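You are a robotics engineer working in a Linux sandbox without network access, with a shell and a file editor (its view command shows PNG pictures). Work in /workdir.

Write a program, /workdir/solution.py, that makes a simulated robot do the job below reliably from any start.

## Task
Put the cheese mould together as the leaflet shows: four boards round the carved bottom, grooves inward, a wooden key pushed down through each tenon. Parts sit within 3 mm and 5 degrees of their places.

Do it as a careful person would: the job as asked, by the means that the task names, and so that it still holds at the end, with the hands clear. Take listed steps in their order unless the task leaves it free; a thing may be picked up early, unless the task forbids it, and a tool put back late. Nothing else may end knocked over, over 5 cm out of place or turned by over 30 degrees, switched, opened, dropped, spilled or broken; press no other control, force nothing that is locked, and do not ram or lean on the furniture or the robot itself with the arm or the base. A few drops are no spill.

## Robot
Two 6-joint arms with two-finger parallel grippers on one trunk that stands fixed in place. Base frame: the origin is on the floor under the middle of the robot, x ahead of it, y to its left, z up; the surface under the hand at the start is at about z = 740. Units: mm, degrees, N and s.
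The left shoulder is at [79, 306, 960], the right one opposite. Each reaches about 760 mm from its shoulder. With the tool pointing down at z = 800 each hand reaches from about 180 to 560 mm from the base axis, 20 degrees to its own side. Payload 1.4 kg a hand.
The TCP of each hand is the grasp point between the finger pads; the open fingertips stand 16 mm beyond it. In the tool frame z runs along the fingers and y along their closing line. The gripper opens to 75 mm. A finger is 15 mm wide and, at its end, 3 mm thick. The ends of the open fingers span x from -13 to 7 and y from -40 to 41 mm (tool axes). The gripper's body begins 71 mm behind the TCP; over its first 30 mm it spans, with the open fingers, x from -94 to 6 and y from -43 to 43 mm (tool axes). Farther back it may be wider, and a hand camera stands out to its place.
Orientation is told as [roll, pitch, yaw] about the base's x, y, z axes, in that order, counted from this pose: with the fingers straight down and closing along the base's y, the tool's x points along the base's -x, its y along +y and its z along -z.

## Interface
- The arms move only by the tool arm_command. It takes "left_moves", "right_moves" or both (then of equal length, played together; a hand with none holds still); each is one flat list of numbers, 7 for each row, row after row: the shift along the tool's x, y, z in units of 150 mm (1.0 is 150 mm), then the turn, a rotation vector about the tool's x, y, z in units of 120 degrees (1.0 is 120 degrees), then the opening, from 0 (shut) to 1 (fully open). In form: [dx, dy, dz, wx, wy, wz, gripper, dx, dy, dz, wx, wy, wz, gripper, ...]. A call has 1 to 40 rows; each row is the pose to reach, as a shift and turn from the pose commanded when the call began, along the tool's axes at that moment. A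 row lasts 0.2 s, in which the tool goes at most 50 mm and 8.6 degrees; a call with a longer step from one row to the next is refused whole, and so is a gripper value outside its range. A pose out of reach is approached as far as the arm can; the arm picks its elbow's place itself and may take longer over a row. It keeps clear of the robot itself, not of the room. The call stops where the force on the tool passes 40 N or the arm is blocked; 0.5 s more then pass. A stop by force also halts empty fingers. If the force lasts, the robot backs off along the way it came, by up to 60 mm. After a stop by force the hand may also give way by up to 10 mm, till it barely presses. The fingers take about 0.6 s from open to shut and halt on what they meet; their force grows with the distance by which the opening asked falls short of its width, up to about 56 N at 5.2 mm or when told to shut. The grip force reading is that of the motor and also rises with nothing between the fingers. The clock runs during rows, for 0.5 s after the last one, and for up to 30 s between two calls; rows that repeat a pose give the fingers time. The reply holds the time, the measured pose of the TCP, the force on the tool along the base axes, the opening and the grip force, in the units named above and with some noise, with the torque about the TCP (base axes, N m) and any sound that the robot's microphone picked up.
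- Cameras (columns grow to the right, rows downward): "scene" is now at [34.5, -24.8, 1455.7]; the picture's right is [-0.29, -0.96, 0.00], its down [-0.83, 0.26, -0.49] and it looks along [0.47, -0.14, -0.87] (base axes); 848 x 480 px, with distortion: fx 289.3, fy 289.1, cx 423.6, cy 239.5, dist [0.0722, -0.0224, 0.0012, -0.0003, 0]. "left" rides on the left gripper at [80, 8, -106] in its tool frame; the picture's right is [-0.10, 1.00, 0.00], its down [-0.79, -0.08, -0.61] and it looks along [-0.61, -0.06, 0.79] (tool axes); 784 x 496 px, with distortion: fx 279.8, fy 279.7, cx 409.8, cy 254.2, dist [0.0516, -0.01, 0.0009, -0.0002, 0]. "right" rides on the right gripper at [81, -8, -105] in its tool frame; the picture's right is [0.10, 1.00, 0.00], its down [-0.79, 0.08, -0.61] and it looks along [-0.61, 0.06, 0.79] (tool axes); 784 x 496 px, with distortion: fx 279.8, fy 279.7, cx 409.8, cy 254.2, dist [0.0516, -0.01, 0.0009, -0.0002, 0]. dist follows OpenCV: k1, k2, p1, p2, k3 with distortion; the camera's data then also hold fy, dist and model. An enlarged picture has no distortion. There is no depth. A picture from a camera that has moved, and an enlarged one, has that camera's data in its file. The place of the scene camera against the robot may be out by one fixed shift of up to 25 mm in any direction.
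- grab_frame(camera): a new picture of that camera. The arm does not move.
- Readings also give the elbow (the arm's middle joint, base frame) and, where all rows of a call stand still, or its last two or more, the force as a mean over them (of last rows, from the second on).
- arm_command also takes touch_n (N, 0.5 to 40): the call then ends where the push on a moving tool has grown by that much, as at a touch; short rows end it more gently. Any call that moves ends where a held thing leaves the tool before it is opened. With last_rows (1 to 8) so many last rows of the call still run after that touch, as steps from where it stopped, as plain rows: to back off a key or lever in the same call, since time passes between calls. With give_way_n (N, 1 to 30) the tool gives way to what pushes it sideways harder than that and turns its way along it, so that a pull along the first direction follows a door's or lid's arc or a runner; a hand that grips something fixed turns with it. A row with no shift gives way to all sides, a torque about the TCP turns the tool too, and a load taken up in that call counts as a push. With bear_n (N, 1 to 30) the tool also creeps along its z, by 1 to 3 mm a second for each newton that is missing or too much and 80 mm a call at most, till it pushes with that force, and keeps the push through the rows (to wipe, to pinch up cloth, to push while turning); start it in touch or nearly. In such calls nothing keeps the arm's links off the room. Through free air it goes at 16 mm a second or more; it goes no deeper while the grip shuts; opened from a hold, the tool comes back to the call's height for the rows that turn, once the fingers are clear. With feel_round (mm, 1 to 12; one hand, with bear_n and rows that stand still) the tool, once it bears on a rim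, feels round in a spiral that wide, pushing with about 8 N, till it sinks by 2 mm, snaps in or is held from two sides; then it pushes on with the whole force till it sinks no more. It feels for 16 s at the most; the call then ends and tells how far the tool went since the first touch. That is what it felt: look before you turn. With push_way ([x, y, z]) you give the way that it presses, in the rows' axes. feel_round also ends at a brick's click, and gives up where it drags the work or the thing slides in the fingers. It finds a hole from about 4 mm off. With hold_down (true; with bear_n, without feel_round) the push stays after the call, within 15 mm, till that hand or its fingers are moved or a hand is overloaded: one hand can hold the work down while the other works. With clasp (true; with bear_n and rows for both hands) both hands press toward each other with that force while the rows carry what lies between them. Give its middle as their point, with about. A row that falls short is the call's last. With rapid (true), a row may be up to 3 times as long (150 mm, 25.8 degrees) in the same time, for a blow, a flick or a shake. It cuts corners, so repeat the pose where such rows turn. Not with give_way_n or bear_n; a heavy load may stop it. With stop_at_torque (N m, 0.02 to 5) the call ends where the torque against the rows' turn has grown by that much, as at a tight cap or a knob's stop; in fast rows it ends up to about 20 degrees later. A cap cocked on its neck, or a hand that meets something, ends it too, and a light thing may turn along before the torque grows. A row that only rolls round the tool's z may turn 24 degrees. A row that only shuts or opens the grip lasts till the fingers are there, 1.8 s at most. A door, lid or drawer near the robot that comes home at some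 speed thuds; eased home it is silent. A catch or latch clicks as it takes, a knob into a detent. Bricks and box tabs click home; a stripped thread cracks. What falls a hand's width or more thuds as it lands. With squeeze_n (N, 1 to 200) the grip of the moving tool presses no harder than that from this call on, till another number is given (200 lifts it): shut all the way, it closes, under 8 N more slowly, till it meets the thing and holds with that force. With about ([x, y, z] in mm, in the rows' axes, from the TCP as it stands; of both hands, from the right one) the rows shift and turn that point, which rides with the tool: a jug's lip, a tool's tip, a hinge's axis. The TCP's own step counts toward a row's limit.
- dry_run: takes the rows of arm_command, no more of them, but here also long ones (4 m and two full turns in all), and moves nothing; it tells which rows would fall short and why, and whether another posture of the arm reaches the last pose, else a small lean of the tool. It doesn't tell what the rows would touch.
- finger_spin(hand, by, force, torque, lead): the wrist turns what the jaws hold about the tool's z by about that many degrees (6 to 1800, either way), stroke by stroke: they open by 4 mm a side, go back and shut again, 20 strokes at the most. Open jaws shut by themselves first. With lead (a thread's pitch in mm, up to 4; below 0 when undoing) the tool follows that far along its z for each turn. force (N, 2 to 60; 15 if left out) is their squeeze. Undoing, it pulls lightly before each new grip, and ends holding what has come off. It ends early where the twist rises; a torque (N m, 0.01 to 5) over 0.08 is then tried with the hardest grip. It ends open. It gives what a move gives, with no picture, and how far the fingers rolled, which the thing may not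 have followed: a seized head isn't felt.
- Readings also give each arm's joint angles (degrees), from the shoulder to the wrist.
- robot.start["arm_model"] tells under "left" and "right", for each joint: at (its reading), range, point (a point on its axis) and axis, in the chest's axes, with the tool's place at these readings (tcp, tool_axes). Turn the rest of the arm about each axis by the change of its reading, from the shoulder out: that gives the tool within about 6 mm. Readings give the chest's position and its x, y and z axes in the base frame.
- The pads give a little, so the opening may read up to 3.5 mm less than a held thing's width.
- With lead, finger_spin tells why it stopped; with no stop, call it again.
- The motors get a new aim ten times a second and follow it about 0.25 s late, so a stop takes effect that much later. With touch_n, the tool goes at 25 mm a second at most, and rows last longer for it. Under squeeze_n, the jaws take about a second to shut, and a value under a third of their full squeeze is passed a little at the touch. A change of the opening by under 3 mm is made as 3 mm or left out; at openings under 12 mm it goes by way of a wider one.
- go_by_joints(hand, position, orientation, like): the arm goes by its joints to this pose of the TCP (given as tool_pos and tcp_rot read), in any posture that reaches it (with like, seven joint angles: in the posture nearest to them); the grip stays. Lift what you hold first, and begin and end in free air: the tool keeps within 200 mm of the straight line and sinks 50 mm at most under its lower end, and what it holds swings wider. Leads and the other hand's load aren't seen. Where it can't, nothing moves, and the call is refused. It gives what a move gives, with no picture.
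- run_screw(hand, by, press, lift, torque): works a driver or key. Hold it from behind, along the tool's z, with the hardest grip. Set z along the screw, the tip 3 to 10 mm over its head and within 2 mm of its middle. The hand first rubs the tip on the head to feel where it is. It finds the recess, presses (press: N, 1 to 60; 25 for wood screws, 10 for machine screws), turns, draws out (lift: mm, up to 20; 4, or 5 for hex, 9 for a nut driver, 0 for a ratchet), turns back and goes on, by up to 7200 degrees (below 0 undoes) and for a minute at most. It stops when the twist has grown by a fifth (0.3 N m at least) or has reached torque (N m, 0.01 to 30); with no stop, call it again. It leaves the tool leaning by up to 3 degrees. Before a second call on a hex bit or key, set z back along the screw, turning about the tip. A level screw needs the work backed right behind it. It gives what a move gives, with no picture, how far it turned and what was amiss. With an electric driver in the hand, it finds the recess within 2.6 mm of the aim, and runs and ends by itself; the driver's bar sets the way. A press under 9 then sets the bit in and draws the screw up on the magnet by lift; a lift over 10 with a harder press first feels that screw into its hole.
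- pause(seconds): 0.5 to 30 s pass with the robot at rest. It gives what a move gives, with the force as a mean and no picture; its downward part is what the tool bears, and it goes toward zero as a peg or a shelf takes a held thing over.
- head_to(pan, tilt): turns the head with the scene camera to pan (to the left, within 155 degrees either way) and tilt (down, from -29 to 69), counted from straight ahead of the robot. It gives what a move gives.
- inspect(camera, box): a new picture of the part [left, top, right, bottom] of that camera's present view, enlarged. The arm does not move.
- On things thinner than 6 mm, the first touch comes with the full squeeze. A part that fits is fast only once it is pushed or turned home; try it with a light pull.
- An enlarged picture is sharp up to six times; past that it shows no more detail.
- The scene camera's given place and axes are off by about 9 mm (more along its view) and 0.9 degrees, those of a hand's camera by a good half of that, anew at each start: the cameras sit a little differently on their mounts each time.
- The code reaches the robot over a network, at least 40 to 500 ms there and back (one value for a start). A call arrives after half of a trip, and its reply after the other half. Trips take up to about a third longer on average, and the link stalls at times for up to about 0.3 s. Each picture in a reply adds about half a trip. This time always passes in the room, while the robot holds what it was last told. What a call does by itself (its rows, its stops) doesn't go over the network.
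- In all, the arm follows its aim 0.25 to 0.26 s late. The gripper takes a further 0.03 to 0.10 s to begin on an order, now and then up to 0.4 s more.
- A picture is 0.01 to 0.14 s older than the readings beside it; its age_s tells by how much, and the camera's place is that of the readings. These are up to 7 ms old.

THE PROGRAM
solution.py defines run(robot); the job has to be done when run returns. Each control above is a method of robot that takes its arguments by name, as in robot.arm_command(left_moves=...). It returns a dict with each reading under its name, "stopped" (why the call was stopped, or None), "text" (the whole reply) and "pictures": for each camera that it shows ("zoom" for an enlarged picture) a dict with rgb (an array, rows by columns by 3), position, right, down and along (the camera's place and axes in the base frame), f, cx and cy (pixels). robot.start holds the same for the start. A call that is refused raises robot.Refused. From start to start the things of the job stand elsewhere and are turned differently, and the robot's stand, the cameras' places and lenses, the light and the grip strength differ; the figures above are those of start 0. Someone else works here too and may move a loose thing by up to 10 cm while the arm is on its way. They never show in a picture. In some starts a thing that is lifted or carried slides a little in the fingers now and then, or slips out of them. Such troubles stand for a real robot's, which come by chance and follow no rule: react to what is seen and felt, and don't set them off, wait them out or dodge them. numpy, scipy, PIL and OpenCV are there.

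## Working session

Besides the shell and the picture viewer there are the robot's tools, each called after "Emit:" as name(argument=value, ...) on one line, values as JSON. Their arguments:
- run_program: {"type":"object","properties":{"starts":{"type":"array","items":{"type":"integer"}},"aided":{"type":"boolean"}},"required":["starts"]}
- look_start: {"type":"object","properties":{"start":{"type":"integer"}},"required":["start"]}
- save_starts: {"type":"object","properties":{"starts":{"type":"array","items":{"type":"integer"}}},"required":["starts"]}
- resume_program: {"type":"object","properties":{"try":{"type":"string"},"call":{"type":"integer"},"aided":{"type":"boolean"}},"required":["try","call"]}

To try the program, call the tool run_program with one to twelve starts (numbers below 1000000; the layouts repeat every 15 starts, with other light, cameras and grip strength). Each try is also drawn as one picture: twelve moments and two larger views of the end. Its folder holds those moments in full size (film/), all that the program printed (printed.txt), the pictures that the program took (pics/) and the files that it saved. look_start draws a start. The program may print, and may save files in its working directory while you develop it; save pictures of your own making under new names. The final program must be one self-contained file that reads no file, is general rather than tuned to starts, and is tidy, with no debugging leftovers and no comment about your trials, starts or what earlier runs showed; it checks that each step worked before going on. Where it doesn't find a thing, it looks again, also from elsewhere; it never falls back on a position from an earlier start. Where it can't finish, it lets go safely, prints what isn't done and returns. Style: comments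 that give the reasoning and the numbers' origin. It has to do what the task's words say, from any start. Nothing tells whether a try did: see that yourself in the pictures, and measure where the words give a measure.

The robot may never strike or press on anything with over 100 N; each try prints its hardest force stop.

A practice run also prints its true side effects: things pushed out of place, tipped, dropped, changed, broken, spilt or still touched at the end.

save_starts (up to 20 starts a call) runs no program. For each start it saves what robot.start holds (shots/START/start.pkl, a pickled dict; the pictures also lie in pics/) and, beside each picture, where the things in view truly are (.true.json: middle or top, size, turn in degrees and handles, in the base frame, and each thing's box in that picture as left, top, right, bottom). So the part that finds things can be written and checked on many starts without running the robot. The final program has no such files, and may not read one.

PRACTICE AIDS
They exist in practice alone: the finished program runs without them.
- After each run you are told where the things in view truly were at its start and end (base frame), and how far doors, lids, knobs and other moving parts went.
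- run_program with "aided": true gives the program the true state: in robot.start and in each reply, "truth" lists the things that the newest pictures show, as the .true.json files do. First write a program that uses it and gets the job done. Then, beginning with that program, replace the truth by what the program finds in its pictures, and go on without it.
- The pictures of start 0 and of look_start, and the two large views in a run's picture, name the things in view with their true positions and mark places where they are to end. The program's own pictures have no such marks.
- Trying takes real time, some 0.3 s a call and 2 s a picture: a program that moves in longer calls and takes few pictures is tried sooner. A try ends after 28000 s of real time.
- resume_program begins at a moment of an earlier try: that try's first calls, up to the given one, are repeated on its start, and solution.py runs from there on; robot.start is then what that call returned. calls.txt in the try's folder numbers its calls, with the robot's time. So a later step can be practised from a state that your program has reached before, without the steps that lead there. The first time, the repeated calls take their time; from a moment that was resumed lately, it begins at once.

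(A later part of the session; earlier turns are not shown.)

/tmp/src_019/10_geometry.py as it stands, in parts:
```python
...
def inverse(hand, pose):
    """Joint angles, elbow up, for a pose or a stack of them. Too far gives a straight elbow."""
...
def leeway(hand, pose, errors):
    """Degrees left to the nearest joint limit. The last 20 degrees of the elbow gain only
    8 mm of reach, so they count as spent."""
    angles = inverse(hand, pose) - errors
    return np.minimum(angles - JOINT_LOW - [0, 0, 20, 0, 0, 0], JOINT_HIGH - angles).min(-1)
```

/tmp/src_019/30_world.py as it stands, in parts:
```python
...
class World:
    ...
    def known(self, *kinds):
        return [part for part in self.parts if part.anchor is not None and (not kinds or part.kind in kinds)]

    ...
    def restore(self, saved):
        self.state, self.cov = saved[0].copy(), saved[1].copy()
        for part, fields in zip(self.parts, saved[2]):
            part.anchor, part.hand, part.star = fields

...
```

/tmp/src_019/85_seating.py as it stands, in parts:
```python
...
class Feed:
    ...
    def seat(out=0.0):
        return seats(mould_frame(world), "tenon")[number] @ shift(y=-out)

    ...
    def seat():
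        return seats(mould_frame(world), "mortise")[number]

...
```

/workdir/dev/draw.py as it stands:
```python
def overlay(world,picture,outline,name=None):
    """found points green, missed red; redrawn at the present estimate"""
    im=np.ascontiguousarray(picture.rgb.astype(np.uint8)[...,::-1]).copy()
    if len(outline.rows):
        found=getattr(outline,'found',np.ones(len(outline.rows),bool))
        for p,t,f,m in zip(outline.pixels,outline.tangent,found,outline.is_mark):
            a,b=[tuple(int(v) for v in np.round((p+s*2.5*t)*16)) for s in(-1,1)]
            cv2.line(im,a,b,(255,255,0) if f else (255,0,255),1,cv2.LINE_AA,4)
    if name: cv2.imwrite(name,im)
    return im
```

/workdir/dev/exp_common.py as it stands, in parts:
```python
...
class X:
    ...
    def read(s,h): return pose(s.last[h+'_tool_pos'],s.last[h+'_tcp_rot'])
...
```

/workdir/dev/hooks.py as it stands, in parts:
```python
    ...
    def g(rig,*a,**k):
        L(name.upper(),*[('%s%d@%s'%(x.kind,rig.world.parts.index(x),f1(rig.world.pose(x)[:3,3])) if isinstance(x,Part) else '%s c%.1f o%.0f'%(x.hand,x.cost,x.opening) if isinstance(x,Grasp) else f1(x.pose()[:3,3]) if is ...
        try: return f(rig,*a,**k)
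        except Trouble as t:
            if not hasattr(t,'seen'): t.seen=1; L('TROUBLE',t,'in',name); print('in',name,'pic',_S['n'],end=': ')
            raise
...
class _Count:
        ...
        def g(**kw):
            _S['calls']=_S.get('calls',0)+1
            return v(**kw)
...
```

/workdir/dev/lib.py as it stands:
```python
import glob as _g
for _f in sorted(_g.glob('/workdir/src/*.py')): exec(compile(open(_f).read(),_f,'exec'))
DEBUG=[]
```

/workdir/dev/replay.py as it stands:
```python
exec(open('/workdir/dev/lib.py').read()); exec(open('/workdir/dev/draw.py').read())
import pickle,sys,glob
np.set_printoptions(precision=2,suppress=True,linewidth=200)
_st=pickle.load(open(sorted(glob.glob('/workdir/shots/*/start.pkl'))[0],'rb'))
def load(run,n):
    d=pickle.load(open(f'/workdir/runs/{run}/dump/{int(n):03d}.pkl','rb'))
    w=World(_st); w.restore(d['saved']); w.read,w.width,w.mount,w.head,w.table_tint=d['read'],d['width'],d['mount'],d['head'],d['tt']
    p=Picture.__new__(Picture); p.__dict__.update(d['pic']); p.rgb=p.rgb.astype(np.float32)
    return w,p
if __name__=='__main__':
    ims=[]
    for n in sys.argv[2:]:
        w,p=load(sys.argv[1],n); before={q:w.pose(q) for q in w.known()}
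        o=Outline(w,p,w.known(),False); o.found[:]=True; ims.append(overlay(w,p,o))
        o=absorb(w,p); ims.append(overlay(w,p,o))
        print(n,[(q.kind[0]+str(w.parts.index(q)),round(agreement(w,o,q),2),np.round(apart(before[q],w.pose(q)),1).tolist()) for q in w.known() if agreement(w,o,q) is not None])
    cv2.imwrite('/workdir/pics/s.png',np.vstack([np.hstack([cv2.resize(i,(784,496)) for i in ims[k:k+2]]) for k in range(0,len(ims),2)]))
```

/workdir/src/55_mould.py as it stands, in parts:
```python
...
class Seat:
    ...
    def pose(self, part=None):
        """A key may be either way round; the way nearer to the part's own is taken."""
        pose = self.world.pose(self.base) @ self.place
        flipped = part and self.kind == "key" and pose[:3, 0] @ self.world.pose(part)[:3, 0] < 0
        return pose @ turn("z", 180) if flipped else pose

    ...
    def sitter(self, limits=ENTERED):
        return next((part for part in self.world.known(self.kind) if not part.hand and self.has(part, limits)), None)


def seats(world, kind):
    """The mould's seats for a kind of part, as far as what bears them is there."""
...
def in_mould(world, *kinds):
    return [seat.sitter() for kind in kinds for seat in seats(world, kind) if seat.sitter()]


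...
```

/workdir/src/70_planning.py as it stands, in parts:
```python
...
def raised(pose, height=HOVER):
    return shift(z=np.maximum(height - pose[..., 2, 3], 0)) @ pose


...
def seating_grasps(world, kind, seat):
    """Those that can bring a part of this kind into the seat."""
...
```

Emit:
run_program(starts=[45,46,48,50,51,54])

```text
start 45: the program ran to its end; ended at 702 s after 531 calls; force stops 0; side effects: none; picture: runs/020_start45/film.png
truly, at the start (base frame, mm): carved mould bottom middle [509.0, -181.0, 751.0], turned -113.0 degrees; tenon board middle [634.0, 181.0, 772.0], turned -130.0 degrees; mortise board middle [302.0, 206.0, 772.0], turned 133.0 degrees; tenon board middle [319.0, -359.0, 772.0], turned 143.0 degrees; mortise board middle [615.0, -516.0, 772.0], turned -99.0 degrees; wooden key middle [452.0, 145.0, 773.0], turned -90.0 degrees; wooden key middle [512.0, 145.0, 773.0], turned -90.0 degrees; wooden key middle [452.0, -445.0, 773.0], turned -90.0 degrees; wooden key middle [512.0, -445.0, 773.0], turned -90.0 degrees
truly, at the end (base frame, mm): carved mould bottom middle [357.0, -55.0, 751.0], turned -92.0 degrees; tenon board middle [424.0, -57.0, 772.0], turned 87.0 degrees; mortise board middle [360.0, 13.0, 772.0], turned 178.0 degrees; tenon board middle [290.0, -52.0, 772.0], turned -93.0 degrees; mortise board middle [353.0, -122.0, 772.0], turned -2.0 degrees; wooden key middle [428.0, 25.0, 794.0], turned 177.0 degrees; wooden key middle [293.0, 30.0, 794.0], turned 177.0 degrees; wooden key middle [420.0, -138.0, 794.0], turned 176.0 degrees; wooden key middle [286.0, -133.0, 794.0], turned 177.0 degrees
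in set_down pic 132: Looking again: the right arm stopped: row 2 (row 2: the arm can't take that pose from this posture; short by 10.0 mm and 7.0 degrees).
The mould is together.
real 1095 s, 259 pictures

start 46: the program ran to its end; ended at 578 s after 565 calls; force stops 0; side effects: none; picture: runs/020_start46/film.png
truly, at the start (base frame, mm): carved mould bottom middle [488.0, -62.0, 751.0], turned 164.0 degrees; tenon board middle [315.0, 146.0, 772.0], turned 106.0 degrees; mortise board middle [573.0, 249.0, 772.0], turned 26.0 degrees; tenon board middle [446.0, -340.0, 772.0], turned -10.0 degrees; mortise board middle [627.0, 46.0, 772.0], turned -102.0 degrees; wooden key middle [502.0, 345.0, 773.0], turned -90.0 degrees; wooden key middle [562.0, 345.0, 773.0], turned -90.0 degrees; wooden key middle [502.0, -245.0, 773.0], turned -90.0 degrees; wooden key middle [562.0, -245.0, 773.0], turned -90.0 degrees
truly, at the end (base frame, mm): carved mould bottom middle [359.0, 6.0, 751.0], turned -176.0 degrees; tenon board middle [292.0, 0.0, 772.0], turned -87.0 degrees; mortise board middle [363.0, -61.0, 772.0], turned 5.0 degrees; tenon board middle [426.0, 12.0, 772.0], turned 93.0 degrees; mortise board middle [355.0, 73.0, 772.0], turned -175.0 degrees; wooden key middle [420.0, 93.0, 794.0], turned -177.0 degrees; wooden key middle [287.0, 81.0, 794.0], turned 4.0 degrees; wooden key middle [430.0, -69.0, 794.0], turned -177.0 degrees; wooden key middle [296.0, -81.0, 794.0], turned -177.0 degrees
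in seat_mortise_board pic 127: Looking again: a tenon is not where it was.
The mould is together.
real 1010 s, 276 pictures

start 48: the program ran to its end; ended at 579 s after 544 calls; force stops 0; side effects: none; picture: runs/020_start48/film.png
truly, at the start (base frame, mm): carved mould bottom middle [478.0, -124.0, 751.0], turned 144.0 degrees; tenon board middle [607.0, -182.0, 772.0], turned -100.0 degrees; mortise board middle [520.0, 27.0, 772.0], turned 179.0 degrees; tenon board middle [406.0, -319.0, 772.0], turned -155.0 degrees; mortise board middle [535.0, -441.0, 772.0], turned -171.0 degrees; wooden key middle [502.0, 95.0, 773.0], turned -90.0 degrees; wooden key middle [562.0, 95.0, 773.0], turned -90.0 degrees; wooden key middle [502.0, -495.0, 773.0], turned -90.0 degrees; wooden key middle [562.0, -495.0, 773.0], turned -90.0 degrees
truly, at the end (base frame, mm): carved mould bottom middle [355.0, -12.0, 751.0], turned 172.0 degrees; tenon board middle [422.0, -21.0, 772.0], turned 82.0 degrees; mortise board middle [365.0, 56.0, 772.0], turned 171.0 degrees; tenon board middle [289.0, -1.0, 772.0], turned -98.0 degrees; mortise board middle [346.0, -78.0, 772.0], turned -8.0 degrees; wooden key middle [432.0, 59.0, 794.0], turned 171.0 degrees; wooden key middle [300.0, 80.0, 794.0], turned 172.0 degrees; wooden key middle [411.0, -101.0, 794.0], turned 173.0 degrees; wooden key middle [562.0, -495.0, 773.0], turned -90.0 degrees
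Looking again: no hand can take a key to its seat.
Looking again: no hand can take a key to its seat.
Looking again: no hand can take a key to its seat.
Looking again: no hand can take a key to its seat.
Looking again: no hand can take a key to its seat.
Not in place: 1 of the keys
real 985 s, 286 pictures

start 50: the program ran to its end; ended at 553 s after 528 calls; force stops 0; side effects: none; picture: runs/020_start50/film.png
truly, at the start (base frame, mm): carved mould bottom middle [468.0, -47.0, 751.0], turned 16.0 degrees; tenon board middle [594.0, 119.0, 772.0], turned -19.0 degrees; mortise board middle [374.0, 128.0, 772.0], turned -175.0 degrees; tenon board middle [335.0, 64.0, 772.0], turned -175.0 degrees; mortise board middle [668.0, -200.0, 772.0], turned 94.0 degrees; wooden key middle [452.0, 245.0, 773.0], turned -90.0 degrees; wooden key middle [512.0, 245.0, 773.0], turned -90.0 degrees
truly, at the end (base frame, mm): carved mould bottom middle [320.0, 12.0, 751.0], turned -2.0 degrees; tenon board middle [387.0, 11.0, 772.0], turned 88.0 degrees; mortise board middle [322.0, 81.0, 772.0], turned 179.0 degrees; tenon board middle [253.0, 9.0, 772.0], turned -92.0 degrees; mortise board middle [317.0, -59.0, 772.0], turned 1.0 degrees; wooden key middle [452.0, 245.0, 773.0], turned -90.0 degrees; wooden key middle [512.0, 245.0, 773.0], turned -90.0 degrees; wooden key middle [452.0, -345.0, 773.0], turned -90.0 degrees; wooden key middle [512.0, -345.0, 773.0], turned -90.0 degrees
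in set_down pic 143: Looking again: the right arm stopped: row 15 (row 15: joint 4 at its end (1 is at the shoulder); short by 2.0 mm and 4.0 degrees).
in take pic 237: Looking again: a bottom is not where it was.
in survey pic 253: Looking again: not all parts were found.
in survey pic 268: Looking again: not all parts were found.
in survey pic 283: Looking again: not all parts were found.
Not in place: 2 of the tenon boards, 2 of the mortise boards, 4 of the keys
real 999 s, 283 pictures

start 51: the program ran to its end; ended at 547 s after 543 calls; force stops 0; side effects: none; picture: runs/020_start51/film.png
truly, at the start (base frame, mm): carved mould bottom middle [540.0, -116.0, 751.0], turned -121.0 degrees; tenon board middle [537.0, 327.0, 772.0], turned -26.0 degrees; mortise board middle [534.0, 148.0, 772.0], turned -175.0 degrees; tenon board middle [622.0, -329.0, 772.0], turned -85.0 degrees; mortise board middle [411.0, 68.0, 772.0], turned -9.0 degrees; wooden key middle [452.0, 245.0, 773.0], turned -90.0 degrees; wooden key middle [512.0, 245.0, 773.0], turned -90.0 degrees; wooden key middle [452.0, -345.0, 773.0], turned -90.0 degrees; wooden key middle [512.0, -345.0, 773.0], turned -90.0 degrees
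truly, at the end (base frame, mm): carved mould bottom middle [349.0, -13.0, 751.0], turned -92.0 degrees; tenon board middle [282.0, -10.0, 772.0], turned -92.0 degrees; mortise board middle [351.0, 55.0, 772.0], turned 178.0 degrees; tenon board middle [416.0, -15.0, 772.0], turned 88.0 degrees; mortise board middle [346.0, -80.0, 772.0], turned -2.0 degrees; wooden key middle [419.0, 66.0, 794.0], turned 178.0 degrees; wooden key middle [284.0, 71.0, 794.0], turned 179.0 degrees; wooden key middle [413.0, -95.0, 794.0], turned 178.0 degrees; wooden key middle [279.0, -92.0, 794.0], turned 178.0 degrees
The mould is together.
real 980 s, 268 pictures

start 54: the program ran to its end; ended at 356 s after 317 calls; force stops 0; side effects: none; picture: runs/020_start54/film.png
truly, at the start (base frame, mm): carved mould bottom middle [482.0, -24.0, 751.0], turned -68.0 degrees; tenon board middle [343.0, 264.0, 772.0], turned 73.0 degrees; mortise board middle [507.0, 148.0, 772.0], turned -8.0 degrees; tenon board middle [501.0, -315.0, 772.0], turned 162.0 degrees; mortise board middle [651.0, -72.0, 772.0], turned 90.0 degrees; wooden key middle [502.0, 345.0, 773.0], turned -90.0 degrees; wooden key middle [562.0, 345.0, 773.0], turned -90.0 degrees; wooden key middle [502.0, -245.0, 773.0], turned -90.0 degrees; wooden key middle [562.0, -245.0, 773.0], turned -90.0 degrees
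truly, at the end (base frame, mm): carved mould bottom middle [368.0, -3.0, 751.0], turned -87.0 degrees; tenon board middle [435.0, -1.0, 772.0], turned 93.0 degrees; mortise board middle [363.0, 64.0, 772.0], turned -177.0 degrees; tenon board middle [301.0, -7.0, 772.0], turned -87.0 degrees; mortise board middle [651.0, -72.0, 772.0], turned 90.0 degrees; wooden key middle [502.0, 345.0, 773.0], turned -90.0 degrees; wooden key middle [562.0, 345.0, 773.0], turned -90.0 degrees; wooden key middle [502.0, -245.0, 773.0], turned -90.0 degrees; wooden key middle [562.0, -245.0, 773.0], turned -90.0 degrees
in calibrate pic 27: Looking again: a key is not where it was.
in calibrate pic 40: Looking again: a key is not where it was.
in calibrate pic 53: Looking again: a key is not where it was.
in take pic 168: Looking again: a mortise is not where it was.
in take pic 179: Looking again: the right arm stopped: row 10 (row 10: joint 4 at its end (1 is at the shoulder); short by 7.0 mm and 1.0 degrees).
Not in place: 1 of the mortise boards, 4 of the keys
real 554 s, 179 pictures
```

```bash
cd /workdir; for s in 45 50 54; do echo == $s; grep -n -B9 "TROUBLE the right arm" runs/020_start$s/log.txt | cut -c1-150; done; for s in 45 50 54 48; do echo == $s; grep -E "^(TAKE|PARK|DRAG|SPIN|SEAT|TROUBLE|UNLOAD)" runs/020_start$s/log.txt | cut -c1-70 | tr '\n' ';' ; echo; done
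```

```text
== 45
314-  mv right 1 t365 [610.1 -517.5 784.5] lag [1.7 1.6 1.7] F [10.0 -1.5 -2.1] w 66.0  
315-  mv right 1 t366 [610.1 -515.2 783.2] lag [1.8 0.2 -2.2] F [12.2 -2.4 -2.5] w 66.0  
316-  mv right 2 t367 [609.3 -515.4 781.2] lag [1.0 0.1 -4.3] F [0.3 0.3 -0.2] w 17.7  
317-LIFT mortise4@[624.5 -516.8 741.1]
318-  mv right 4 t369 [603.1 -513.8 817.1] lag [-5.3 1.9 -13.4] F [-0.9 0.5 -2.0] w 17.7  
319-  pic 132 right m4:0.70 h5:0.93 k7:0.94
320-SET_DOWN mortise4@[616.5 -514.5 776.9]
321-  mv right 4 t371 [604.2 -514.5 906.8] lag [-4.3 1.6 -12.1] F [-10.9 2.0 -4.2] w 17.7  
322-  mv right 27 t372 [605.9 -504.7 915.2] lag [0.0 0.0 0.0] F [-4.5 0.7 -0.2] w 17.7  
323:TROUBLE the right arm stopped: row 2 (row 2: the arm can't take that pose from this posture; short by 10.0 mm and 7.0 degrees) in set_down
== 50
361-  mv right 1 t355 [643.3 -218.8 783.8] lag [0.6 2.0 5.9] F [8.5 2.2 -2.0] w 75.0  
362-  mv right 2 t356 [645.4 -219.2 783.9] lag [2.6 1.9 6.2] F [-1.9 -0.3 1.0] w 17.7  
363-LIFT mortise4@[666.7 -216.5 744.2]
364-  mv right 4 t358 [637.0 -221.8 810.3] lag [-5.8 -0.5 -12.9] F [-2.3 0.0 -2.4] w 17.7  
365-  pic 143 right m4:0.70
366-SET_DOWN mortise4@[655.9 -219.6 769.4]
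367-  mv right 4 t360 [642.0 -222.4 916.0] lag [-2.6 -1.1 -1.3] F [-6.7 -1.2 -4.0] w 17.7  
368-  mv right 6 t362 [435.8 -248.6 938.8] lag [-0.7 1.3 -1.5] F [3.4 1.3 -0.3] w 17.7  
369-  mv right 27 t366 [448.7 -221.3 942.2] lag [0.0 0.0 0.0] F [-4.2 -0.7 -3.5] w 17.7  
370:TROUBLE the right arm stopped: row 15 (row 15: joint 4 at its end (1 is at the shoulder); short by 2.0 mm and 4.0 degrees) in set_down
== 54
398-  pic 176 scene h5:0.96 k7:0.83 k8:0.87
399-  pic 177 scene h5:0.96 k7:0.88 k8:0.92
400-  pic 178 scene t1:0.96 m3:0.90 h6:0.96 k9:0.97 k10:0.92
401-  pic 179 scene t1:0.83 m3:0.98 h6:0.98 k9:0.97 k10:0.92
402-FIND_GROOVE mortise3@[635.2 -82.9 740.0]
403-PARK mortise3@[635.2 -82.9 740.0]
404-CHECKPOINT 316
405-TAKE mortise3@[635.2 -82.9 740.0] right c6.4 o66
406-  mv right 26 t356 [411.6 -509.3 943.5] lag [0.0 0.0 0.0] F [-9.5 7.3 -5.8] w 65.9  
407:TROUBLE the right arm stopped: row 10 (row 10: joint 4 at its end (1 is at the shoulder); short by 7.0 mm and 1.0 degrees) in take
== 45
DRAG;SPIN;SPIN;DRAG;TAKE tenon2@[319.3 -360.8 740.0] right c0.2 o38;SEAT_TENON_BOARD tenon2@[315.5 -358.3 779.5] [289.3 -51.3 740.0];PARK tenon1@[635.5 182.6 740.0];TAKE tenon1@[635.5 182.6 740.0] left c6.4 o57;TAKE tenon1@[560.7 -61.3 740.0] right c2.6 o57;SEAT_TENON_BOARD tenon1@[560.1 -61.0 772.7] [426.1 -56.5 740.0];TAKE mortise3@[303.9 207.9 740.0] left c0.9 o38;SEAT_MORTISE_BOARD mortise3@[299.4 209.3 778.8] [361.5 13.6 740.0];PARK mortise4@[617.5 -515.3 740.0];TAKE mortise4@[617.5 -515.3 740.0] right c6.4 o66;TROUBLE the right arm stopped: row 2 (row 2: the arm can't take that p;UNLOAD mortise4@[619.7 -507.0 875.9];PARK mortise4@[619.7 -507.0 875.9];TAKE mortise4@[560.6 -301.2 740.0] right c1.5 o48;SEAT_MORTISE_BOARD mortise4@[557.6 -298.4 772.8] [356.8 -122.5 740.0];TAKE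 key7@[454.4 -445.3 741.8] right c0.0 o30;SEAT_KEY key7@[452.4 -443.8 779.2] [421.7 -136.6 762.9];TAKE key9@[514.3 146.3 742.1] left c0.0 o30;SEAT_KEY key9@[513.2 147.8 778.7] [295.4 30.8 762.9];TAKE key10@[514.4 -445.2 741.6] right c0.0 o30;SEAT_KEY key10@[512.0 -444.2 785.1] [287.3 -131.1 762.9];TAKE key8@[454.0 146.4 742.0] left c1.2 o30;SEAT_KEY key8@[451.8 147.8 780.0] [429.9 25.6 762.9];
== 50
PARK tenon2@[328.5 62.7 740.0];TAKE tenon2@[328.5 62.7 740.0] left c0.2 o38;PARK mortise3@[367.6 127.0 740.0];TAKE mortise3@[367.6 127.0 740.0] left c0.0 o38;DRAG;SPIN;SPIN;TAKE tenon2@[321.8 295.5 740.0] left c0.2 o38;SEAT_TENON_BOARD tenon2@[318.5 294.4 778.0] [284.8 3.6 740.0];PARK tenon1@[588.7 107.0 740.0];TAKE tenon1@[588.7 107.0 740.0] left c3.0 o38;TAKE tenon1@[380.6 330.6 740.0] left c1.2 o38;SEAT_TENON_BOARD tenon1@[378.4 330.1 779.5] [420.3 8.0 740.0];TAKE mortise3@[259.1 296.4 740.0] left c0.9 o38;SEAT_MORTISE_BOARD mortise3@[255.9 294.6 784.3] [351.0 72.4 740.0];PARK mortise4@[655.2 -214.3 740.0];TAKE mortise4@[655.2 -214.3 740.0] right c9.7 o75;TROUBLE the right arm stopped: row 15 (row 15: joint 4 at its end (1 i;UNLOAD mortise4@[450.1 -229.9 897.6];PARK mortise4@[450.1 -229.9 897.6];TAKE mortise4@[418.4 -243.5 740.0] right c0.9 o38;SEAT_MORTISE_BOARD mortise4@[419.3 -243.8 775.7] [354.9 -65.4 740.0];TAKE mortise4@[336.7 -69.1 740.0] right c1.5 o48;SEAT_MORTISE_BOARD mortise4@[336.5 -68.5 740.0] [337.2 -66.5 740.0];TAKE mortise4@[322.0 -66.2 740.0] right c2.3 o38;SEAT_MORTISE_BOARD mortise4@[321.0 -66.5 740.0] [321.6 -63.6 740.0];TAKE mortise4@[302.3 -65.4 740.0] right c5.2 o38;TROUBLE a bottom is not where it was in take;TROUBLE not all parts were found in survey;TROUBLE not all parts were found in survey;TROUBLE not all parts were found in survey;
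== 54
TROUBLE a key is not where it was in calibrate;TROUBLE a key is not where it was in calibrate;TROUBLE a key is not where it was in calibrate;PARK mortise4@[494.3 139.8 740.0];TAKE mortise4@[494.3 139.8 740.0] left c0.9 o38;DRAG;SPIN;SPIN;TAKE tenon2@[480.0 -321.6 740.0] right c0.2 o38;SEAT_TENON_BOARD tenon2@[474.9 -322.8 773.9] [285.7 -6.2 740.0];TAKE tenon1@[332.2 260.4 740.0] left c1.2 o38;SEAT_TENON_BOARD tenon1@[329.0 261.0 780.0] [420.4 -3.5 740.0];TAKE mortise4@[260.4 297.3 740.0] left c0.9 o38;SEAT_MORTISE_BOARD mortise4@[255.4 296.0 780.2] [351.5 61.0 740.0];PARK mortise3@[634.9 -83.3 740.0];TAKE mortise3@[634.9 -83.3 740.0] right c6.4 o66;TROUBLE a mortise is not where it was in take;PARK mortise3@[635.2 -82.9 740.0];TAKE mortise3@[635.2 -82.9 740.0] right c6.4 o66;TROUBLE the right arm stopped: row 10 (row 10: joint 4 at its end (1 i;
== 48
PARK mortise3@[521.6 41.0 740.0];TAKE mortise3@[521.6 41.0 740.0] left c2.0 o38;DRAG;SPIN;SPIN;SPIN;TAKE tenon2@[416.6 -308.1 740.0] right c0.2 o38;SEAT_TENON_BOARD tenon2@[412.7 -307.3 780.3] [283.5 1.1 740.0];TAKE tenon1@[614.5 -162.1 740.0] right c6.6 o66;SEAT_TENON_BOARD tenon1@[622.3 -167.1 775.0] [421.3 -5.1 740.0];TAKE mortise3@[350.1 209.7 740.0] left c0.9 o38;SEAT_MORTISE_BOARD mortise3@[346.6 209.8 779.0] [358.1 65.5 740.0];PARK mortise4@[552.0 -423.6 740.0];TAKE mortise4@[552.0 -423.6 740.0] right c2.0 o38;TAKE mortise3@[360.6 68.2 740.0] left c1.5 o48;SEAT_MORTISE_BOARD mortise3@[360.4 64.0 739.9] [359.5 64.7 740.0];TAKE mortise4@[470.7 -390.9 740.0] right c0.9 o38;SEAT_MORTISE_BOARD mortise4@[465.3 -388.9 773.9] [350.0 -68.2 740.0];TAKE key7@[521.2 -480.4 741.7] right c0.0 o30;SEAT_KEY key7@[521.2 -480.4 778.3] [415.5 -87.9 762.9];TAKE key9@[500.8 110.8 742.0] left c0.0 o30;SEAT_KEY key9@[500.4 110.8 781.3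] [433.0 72.8 762.9];TAKE key10@[561.3 112.6 741.9] left c2.0 o30;SEAT_KEY key10@[561.1 113.6 782.7] [299.4 88.8 762.9];
```

```bash
cd /workdir; awk '/SEAT_MORTISE_BOARD mortise4/{f=1} /TROUBLE a bottom/{f=0} f' runs/020_start50/log.txt | grep -v "  pic" | cut -c1-125 | sed -n 5,62p
```

```text
  mv right 5 t407 [320.7 -133.0 828.3] lag [-25.0 -5.2 9.9] F [0.0 0.8 1.3] w 17.4  
  mv right 2 t409 [326.7 -132.4 796.3] lag [-27.8 -5.2 9.4] F [0.8 0.4 1.0] w 17.4  
  mv right 3 t411 [328.9 -133.5 787.8] lag [-28.1 -6.5 8.6] F [5.9 5.2 -1.4] w 17.4  
  >> mortise [-32.1 -24.1] [-4.0 -69.5 0.1][-0.3 0.0 -3.3] [0.6 0.7]
  mv right 5 t414 [328.6 -127.5 787.4] lag [-28.6 -9.9 8.8] F [-1.4 -1.8 -0.1] w 17.4  
  >> mortise [-27.5 -19.1] [-2.9 -64.7 0.4][-0.3 -0.0 -3.5] [-0.2 -0.3]
  mv right 5 t416 [328.9 -116.0 787.5] lag [-28.7 -9.3 9.0] F [-3.7 -3.3 0.2] w 17.4  
  >> mortise [-14.9  -6.5] [-2.3 -52.0 0.3][-0.2 0.0 -3.4] [-0.  -0.1]
  mv right 5 t419 [329.0 -111.8 787.8] lag [-28.8 -8.8 9.7] F [-1.7 -2.2 -0.7] w 17.4  
  >> mortise [-10.3  -2.2] [-2.2 -47.5 0.7][-0.2 -0.1 -3.3] [0.2 0.2]
  mv right 5 t421 [329.1 -108.1 787.4] lag [-28.8 -10.1 9.6] F [-3.8 -3.4 -0.3] w 17.4  
  >> mortise [-7.1  1.5] [-1.9 -43.6 0.4][0.2 -0.0 -3.4] [0.1 0.1]
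  mv right 5 t424 [329.5 -100.0 787.4] lag [-28.4 -11.0 9.7] F [-3.0 -3.0 0.4] w 17.4  
  >> mortise [1.1 9.1] [-1.1 -36.1 0.3][-0.1 0.0 -3.4] [-1.8  0.6]
  mv right 6 t427 [328.2 -99.5 787.5] lag [-28.1 -10.7 9.9] F [-1.2 -3.1 0.6] w 17.4  
  >> mortise [1.  9.4] [-2.3 -35.6 0.5][0.1 0.0 -3.3] [1.  0.7]
  mv right 6 t429 [329.6 -97.7 787.7] lag [-28.1 -9.5 10.2] F [-3.1 -1.9 0.8] w 17.4  
  >> mortise [ 2.8 11.3] [-1.1 -33.9 0.6][0.1 0.1 -3.4] [ 0. -0.]
  mv right 6 t432 [329.4 -90.2 787.4] lag [-27.2 -11.1 10.1] F [-3.5 -4.0 2.7] w 17.4  
  >> mortise [15.  15.5] [-0.7 -25.6 0.6][0.1 0.1 0.1] [-0.2 -0.6]
  mv right 5 t435 [327.6 -78.6 787.9] lag [-27.9 -11.6 10.7] F [-1.1 -1.7 1.2] w 17.4  
  >> mortise [27.3 27. ] [-1.5 -13.7 0.3][-0.1 0.1 0.6] [ 0.1 -0. ]
  mv right 6 t438 [327.3 -67.1 787.6] lag [-27.2 -12.5 10.5] F [-1.9 -1.9 2.4] w 17.4  
  >> mortise [39.  38.8] [-0.3 -1.9 -0.0][-0.4 0.1 0.9] [-1.2 -1.2]
  mv right 2 t440 [327.5 -65.1 787.4] lag [-27.0 -13.3 10.6] F [-2.1 -4.3 1.6] w 17.4  
  >> home [0.7 1.1 0.3] [0.0 0.0 0.0][0.0 0.0 0.0] [array([39.2, 39.4]), array([40.5, 39.6])]
  mv right 2 t442 [327.4 -64.3 787.4] lag [-27.0 -15.3 10.6] F [-2.8 -3.1 3.3] w 17.4  
  >> home [1.6 2.3 1.3] [0.0 0.0 0.0][0.0 0.0 0.0] [array([39.3, 39.3]), array([40.5, 39.8])]
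RELEASE mortise4@[352.4 -64.7 740.4]
  mv right 2 t444 [310.1 -69.3 789.1] lag [-20.5 -7.2 12.5] F [4.5 3.7 1.5] w 17.4  
  mv right 2 t445 [307.8 -68.5 789.2] lag [-22.9 -6.6 12.4] F [1.8 0.4 -0.7] w 37.5  
  mv right 4 t446 [299.5 -72.9 833.8] lag [-24.0 -7.4 7.7] F [0.2 0.2 -1.5] w 37.5  
CHECKPOINT 400
TAKE mortise4@[336.7 -69.1 740.0] right c1.5 o48
  mv left 16 t451 [191.5 539.6 962.1] lag [1.0 -1.2 -2.7] F [0.0 -2.6 -3.5] w 74.7  
  mv right 3 t452 [305.2 -70.7 905.6] lag [-19.1 -6.0 8.3] F [-1.5 -1.3 -2.7] w 37.5  
  mv right 1 t454 [294.0 -80.6 917.7] lag [-17.4 -2.8 11.3] F [-4.6 -4.0 -1.9] w 47.4  
  mv right 4 t456 [306.3 -79.7 833.3] lag [-23.6 -2.4 13.3] F [-0.9 -0.6 1.3] w 47.4  
  mv right 1 t457 [309.6 -79.1 834.9] lag [-26.7 -3.4 10.3] F [-2.9 -1.2 0.2] w 47.4  
  mv right 1 t458 [309.4 -78.9 822.0] lag [-25.9 -3.2 12.9] F [0.8 1.4 1.8] w 47.4  
  mv right 2 t459 [308.7 -75.1 784.6] lag [-27.1 -5.4 11.7] F [-2.0 -1.5 2.4] w 47.4  
  mv right 1 t460 [310.2 -73.1 785.9] lag [-29.6 -6.7 9.6] F [-1.0 -1.0 0.1] w 47.4  
  mv right 2 t462 [311.7 -74.7 785.4] lag [-29.2 -6.9 9.8] F [-0.3 -0.6 1.2] w 17.7  
SEAT_MORTISE_BOARD mortise4@[336.5 -68.5 740.0] [337.2 -66.5 740.0]
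  mv left 16 t466 [342.2 135.4 905.0] lag [-0.7 1.9 0.0] F [-5.0 3.2 -1.9] w 74.7  
  >> mortise [34.3 35.4] [-0.6 -2.5 -0.5][6.2 0.1 3.4] [-1.6 -1.8]
  mv right 8 t470 [309.8 -70.9 785.4] lag [-27.9 -8.9 10.1] F [-2.5 -2.6 -1.0] w 17.7  
  >> mortise [38.4 38.1] [-0.8 -3.1 0.2][0.2 0.2 3.6] [-1.7 -1.8]
  mv right 2 t472 [310.7 -68.8 785.8] lag [-27.9 -9.8 10.3] F [-0.4 -0.8 -0.5] w 17.7  
  >> home [ 0.2  0.4 -0.2] [0.0 0.0 0.0][0.0 0.0 0.0] [array([39.5, 39.3]), array([38.4, 34.1])]
  mv right 2 t474 [310.8 -67.5 785.2] lag [-27.7 -11.2 9.8] F [-1.1 -2.8 0.1] w 17.7  
  >> home [ 1.5  1.9 -0.3] [0.0 0.0 0.0][0.0 0.0 0.0] [array([39.3, 39.2]), array([39.8, 35.7])]
  mv right 2 t476 [310.8 -67.0 785.9] lag [-27.6 -13.3 10.3] F [-1.8 -5.2 0.1] w 17.7  
  >> home [ 1.9  2.8 -0.2] [0.0 0.0 0.0][0.0 0.0 0.0] [array([39.3, 39.1]), array([40.1, 36.7])]
  mv right 2 t478 [310.8 -65.5 785.3] lag [-27.5 -14.6 9.9] F [-1.4 -2.5 0.4] w 17.7  
  >> home [3.1 4.3 0.5] [0.0 0.0 0.0][0.0 0.0 0.0] [array([39.1, 39. ]), array([40.2, 37.8])]
  mv right 2 t480 [311.8 -63.1 785.3] lag [-26.4 -15.0 9.7] F [-1.3 -4.4 0.7] w 17.7  
  >> home [4.8 6.7 1.9] [0.0 0.0 0.0][0.0 0.0 0.0] [array([39.6, 39. ]), array([39.9, 39.5])]
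```

```bash
cd /workdir; grep -B4 "TROUBLE a key" runs/020_start54/log.txt | head -5 | cut -c1-140; grep -B5 "TROUBLE a mort" runs/020_start54/log.txt| cut -c1-140; grep -B7 "TROUBLE a tenon" runs/020_start46/log.txt| cut -c1-140; python3 dev/replay.py 020_start54 27 168; cp pics/s.png pics/s1.png; python3 dev/replay.py 020_start46 127; python3 -c "
import cv2,numpy as np
a=cv2.imread('pics/s1.png'); b=cv2.imread('pics/s.png'); im=np.vstack([a,b]); cv2.imwrite('pics/s.png',cv2.resize(im,None,fx=.85,fy=.85,interpolation=cv2.INTER_AREA))"
cat > dev/ck.py <<'E'
exec(open('/workdir/dev/replay.py').read().split("if __name__")[0])
def ck(run,n=None):
    fs=sorted(glob.glob(f'/workdir/runs/{run}/ck/*.pkl'),key=lambda f:int(f.split('/')[-1][:-4]))
    d=pickle.load(open(fs[-1] if n is None else f'/workdir/runs/{run}/ck/{n}.pkl','rb'))
    w=World(_st); w.restore(d['saved']); w.__dict__.update(d['w']); return w
E
python3 - <<'E'
exec(open('/workdir/dev/ck.py').read())
w=ck('020_start48'); seat=[s for s in seats(w,'key') if not s.sitter()][0]; key=[k for k in w.known('key') if k not in in_mould(w,'key')][0]
print(seat.pose()[:3,3],w.pose(key)[:3,3],np.degrees(w.state[w.slots['right','zeros']]))
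G=seating_grasps(w,'key',seat.pose()); print(len(G),sum(g.hand=='right' for g in G))
e=np.degrees(w.state[w.slots['right','zeros']])
r=sorted([(min(leeway('right',T,e),leeway('right',raised(T),e)),inverse('right',raised(T))-e) for g in G if g.hand=='right' for T in [w.pose(key)@g.take]],key=lambda x:-x[0]); print(r[:2])
E
```

```text
  pic 26 scene b0:0.99 t1:0.90 t2:0.86 m3:0.83 m4:0.85 h5:0.96 h6:0.92 k7:0.75 k8:0.72
  pic 27 scene b0:0.97 t2:0.96 m3:0.90 h6:0.96 k9:0.40
  pic 27 scene b0:0.91 t2:0.96 m3:0.90 h6:0.96 k9:0.40
  pic 27 scene b0:0.97 t2:0.96 m3:0.90 h6:0.96
TROUBLE a key is not where it was in calibrate
  mv right 1 t340 [614.5 -90.5 816.0] lag [-2.6 1.1 0.7] F [-6.7 -1.8 0.6] w 65.9  
  mv right 2 t341 [628.4 -84.9 784.0] lag [-1.7 -1.5 0.7] F [-7.4 -2.9 0.6] w 65.9  
  pic 168 right m3:0.38
  pic 168 right m3:0.12
  pic 168 right 
TROUBLE a mortise is not where it was in take
  pic 125 left b0:0.92 t1:0.88 t2:0.88 m3:0.95
  pic 126 right b0:0.99 t1:0.98 t2:0.93 m3:0.64 h6:0.85 k9:0.94
  >> mortise [23.5 24. ] [-1.0 -16.0 0.5][-0.4 0.2 0.8] [-0.5  0.3]
  mv right 5 t290 [331.6 -84.1 787.8] lag [-0.0 -7.6 7.2] F [0.8 -1.6 4.0] w 17.5  
  pic 127 left b0:0.99 t1:0.95 t2:0.57 m3:0.91
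  pic 127 left b0:0.99 t1:0.95 t2:0.37 m3:0.91
  pic 127 left b0:0.99 t1:0.95 m3:0.91
TROUBLE a tenon is not where it was in seat_mortise_board
27 [('b0', 0.97, [0.4, 0.0]), ('t2', 0.96, [0.6, 0.0]), ('m3', 0.9, [0.5, 0.0]), ('h6', 0.96, [0.5, 0.0]), ('k9', 0.4, [0.5, 0.1])]
168 [('m3', 0.38, [0.0, 0.0])]
127 [('b0', 0.99, [0.8, 0.3]), ('t1', 0.95, [0.8, 0.4]), ('t2', 0.57, [0.8, 0.4]), ('m3', 0.91, [0.6, 0.0])]
[281.65 -73.56 762.9 ] [ 580.54 -479.12  741.54] [ 2.26 -1.05  0.73 -3.16  0.83 -0.28]
180 90
[(np.float64(-1.0289537023545599), array([-21.52,  60.12,  32.73,  72.55,  11.51,  56.44])), (np.float64(-2.0417957696494966), array([ -18.77,   59.38,   34.6 ,   82.23,   -4.88, -120.04]))]
```

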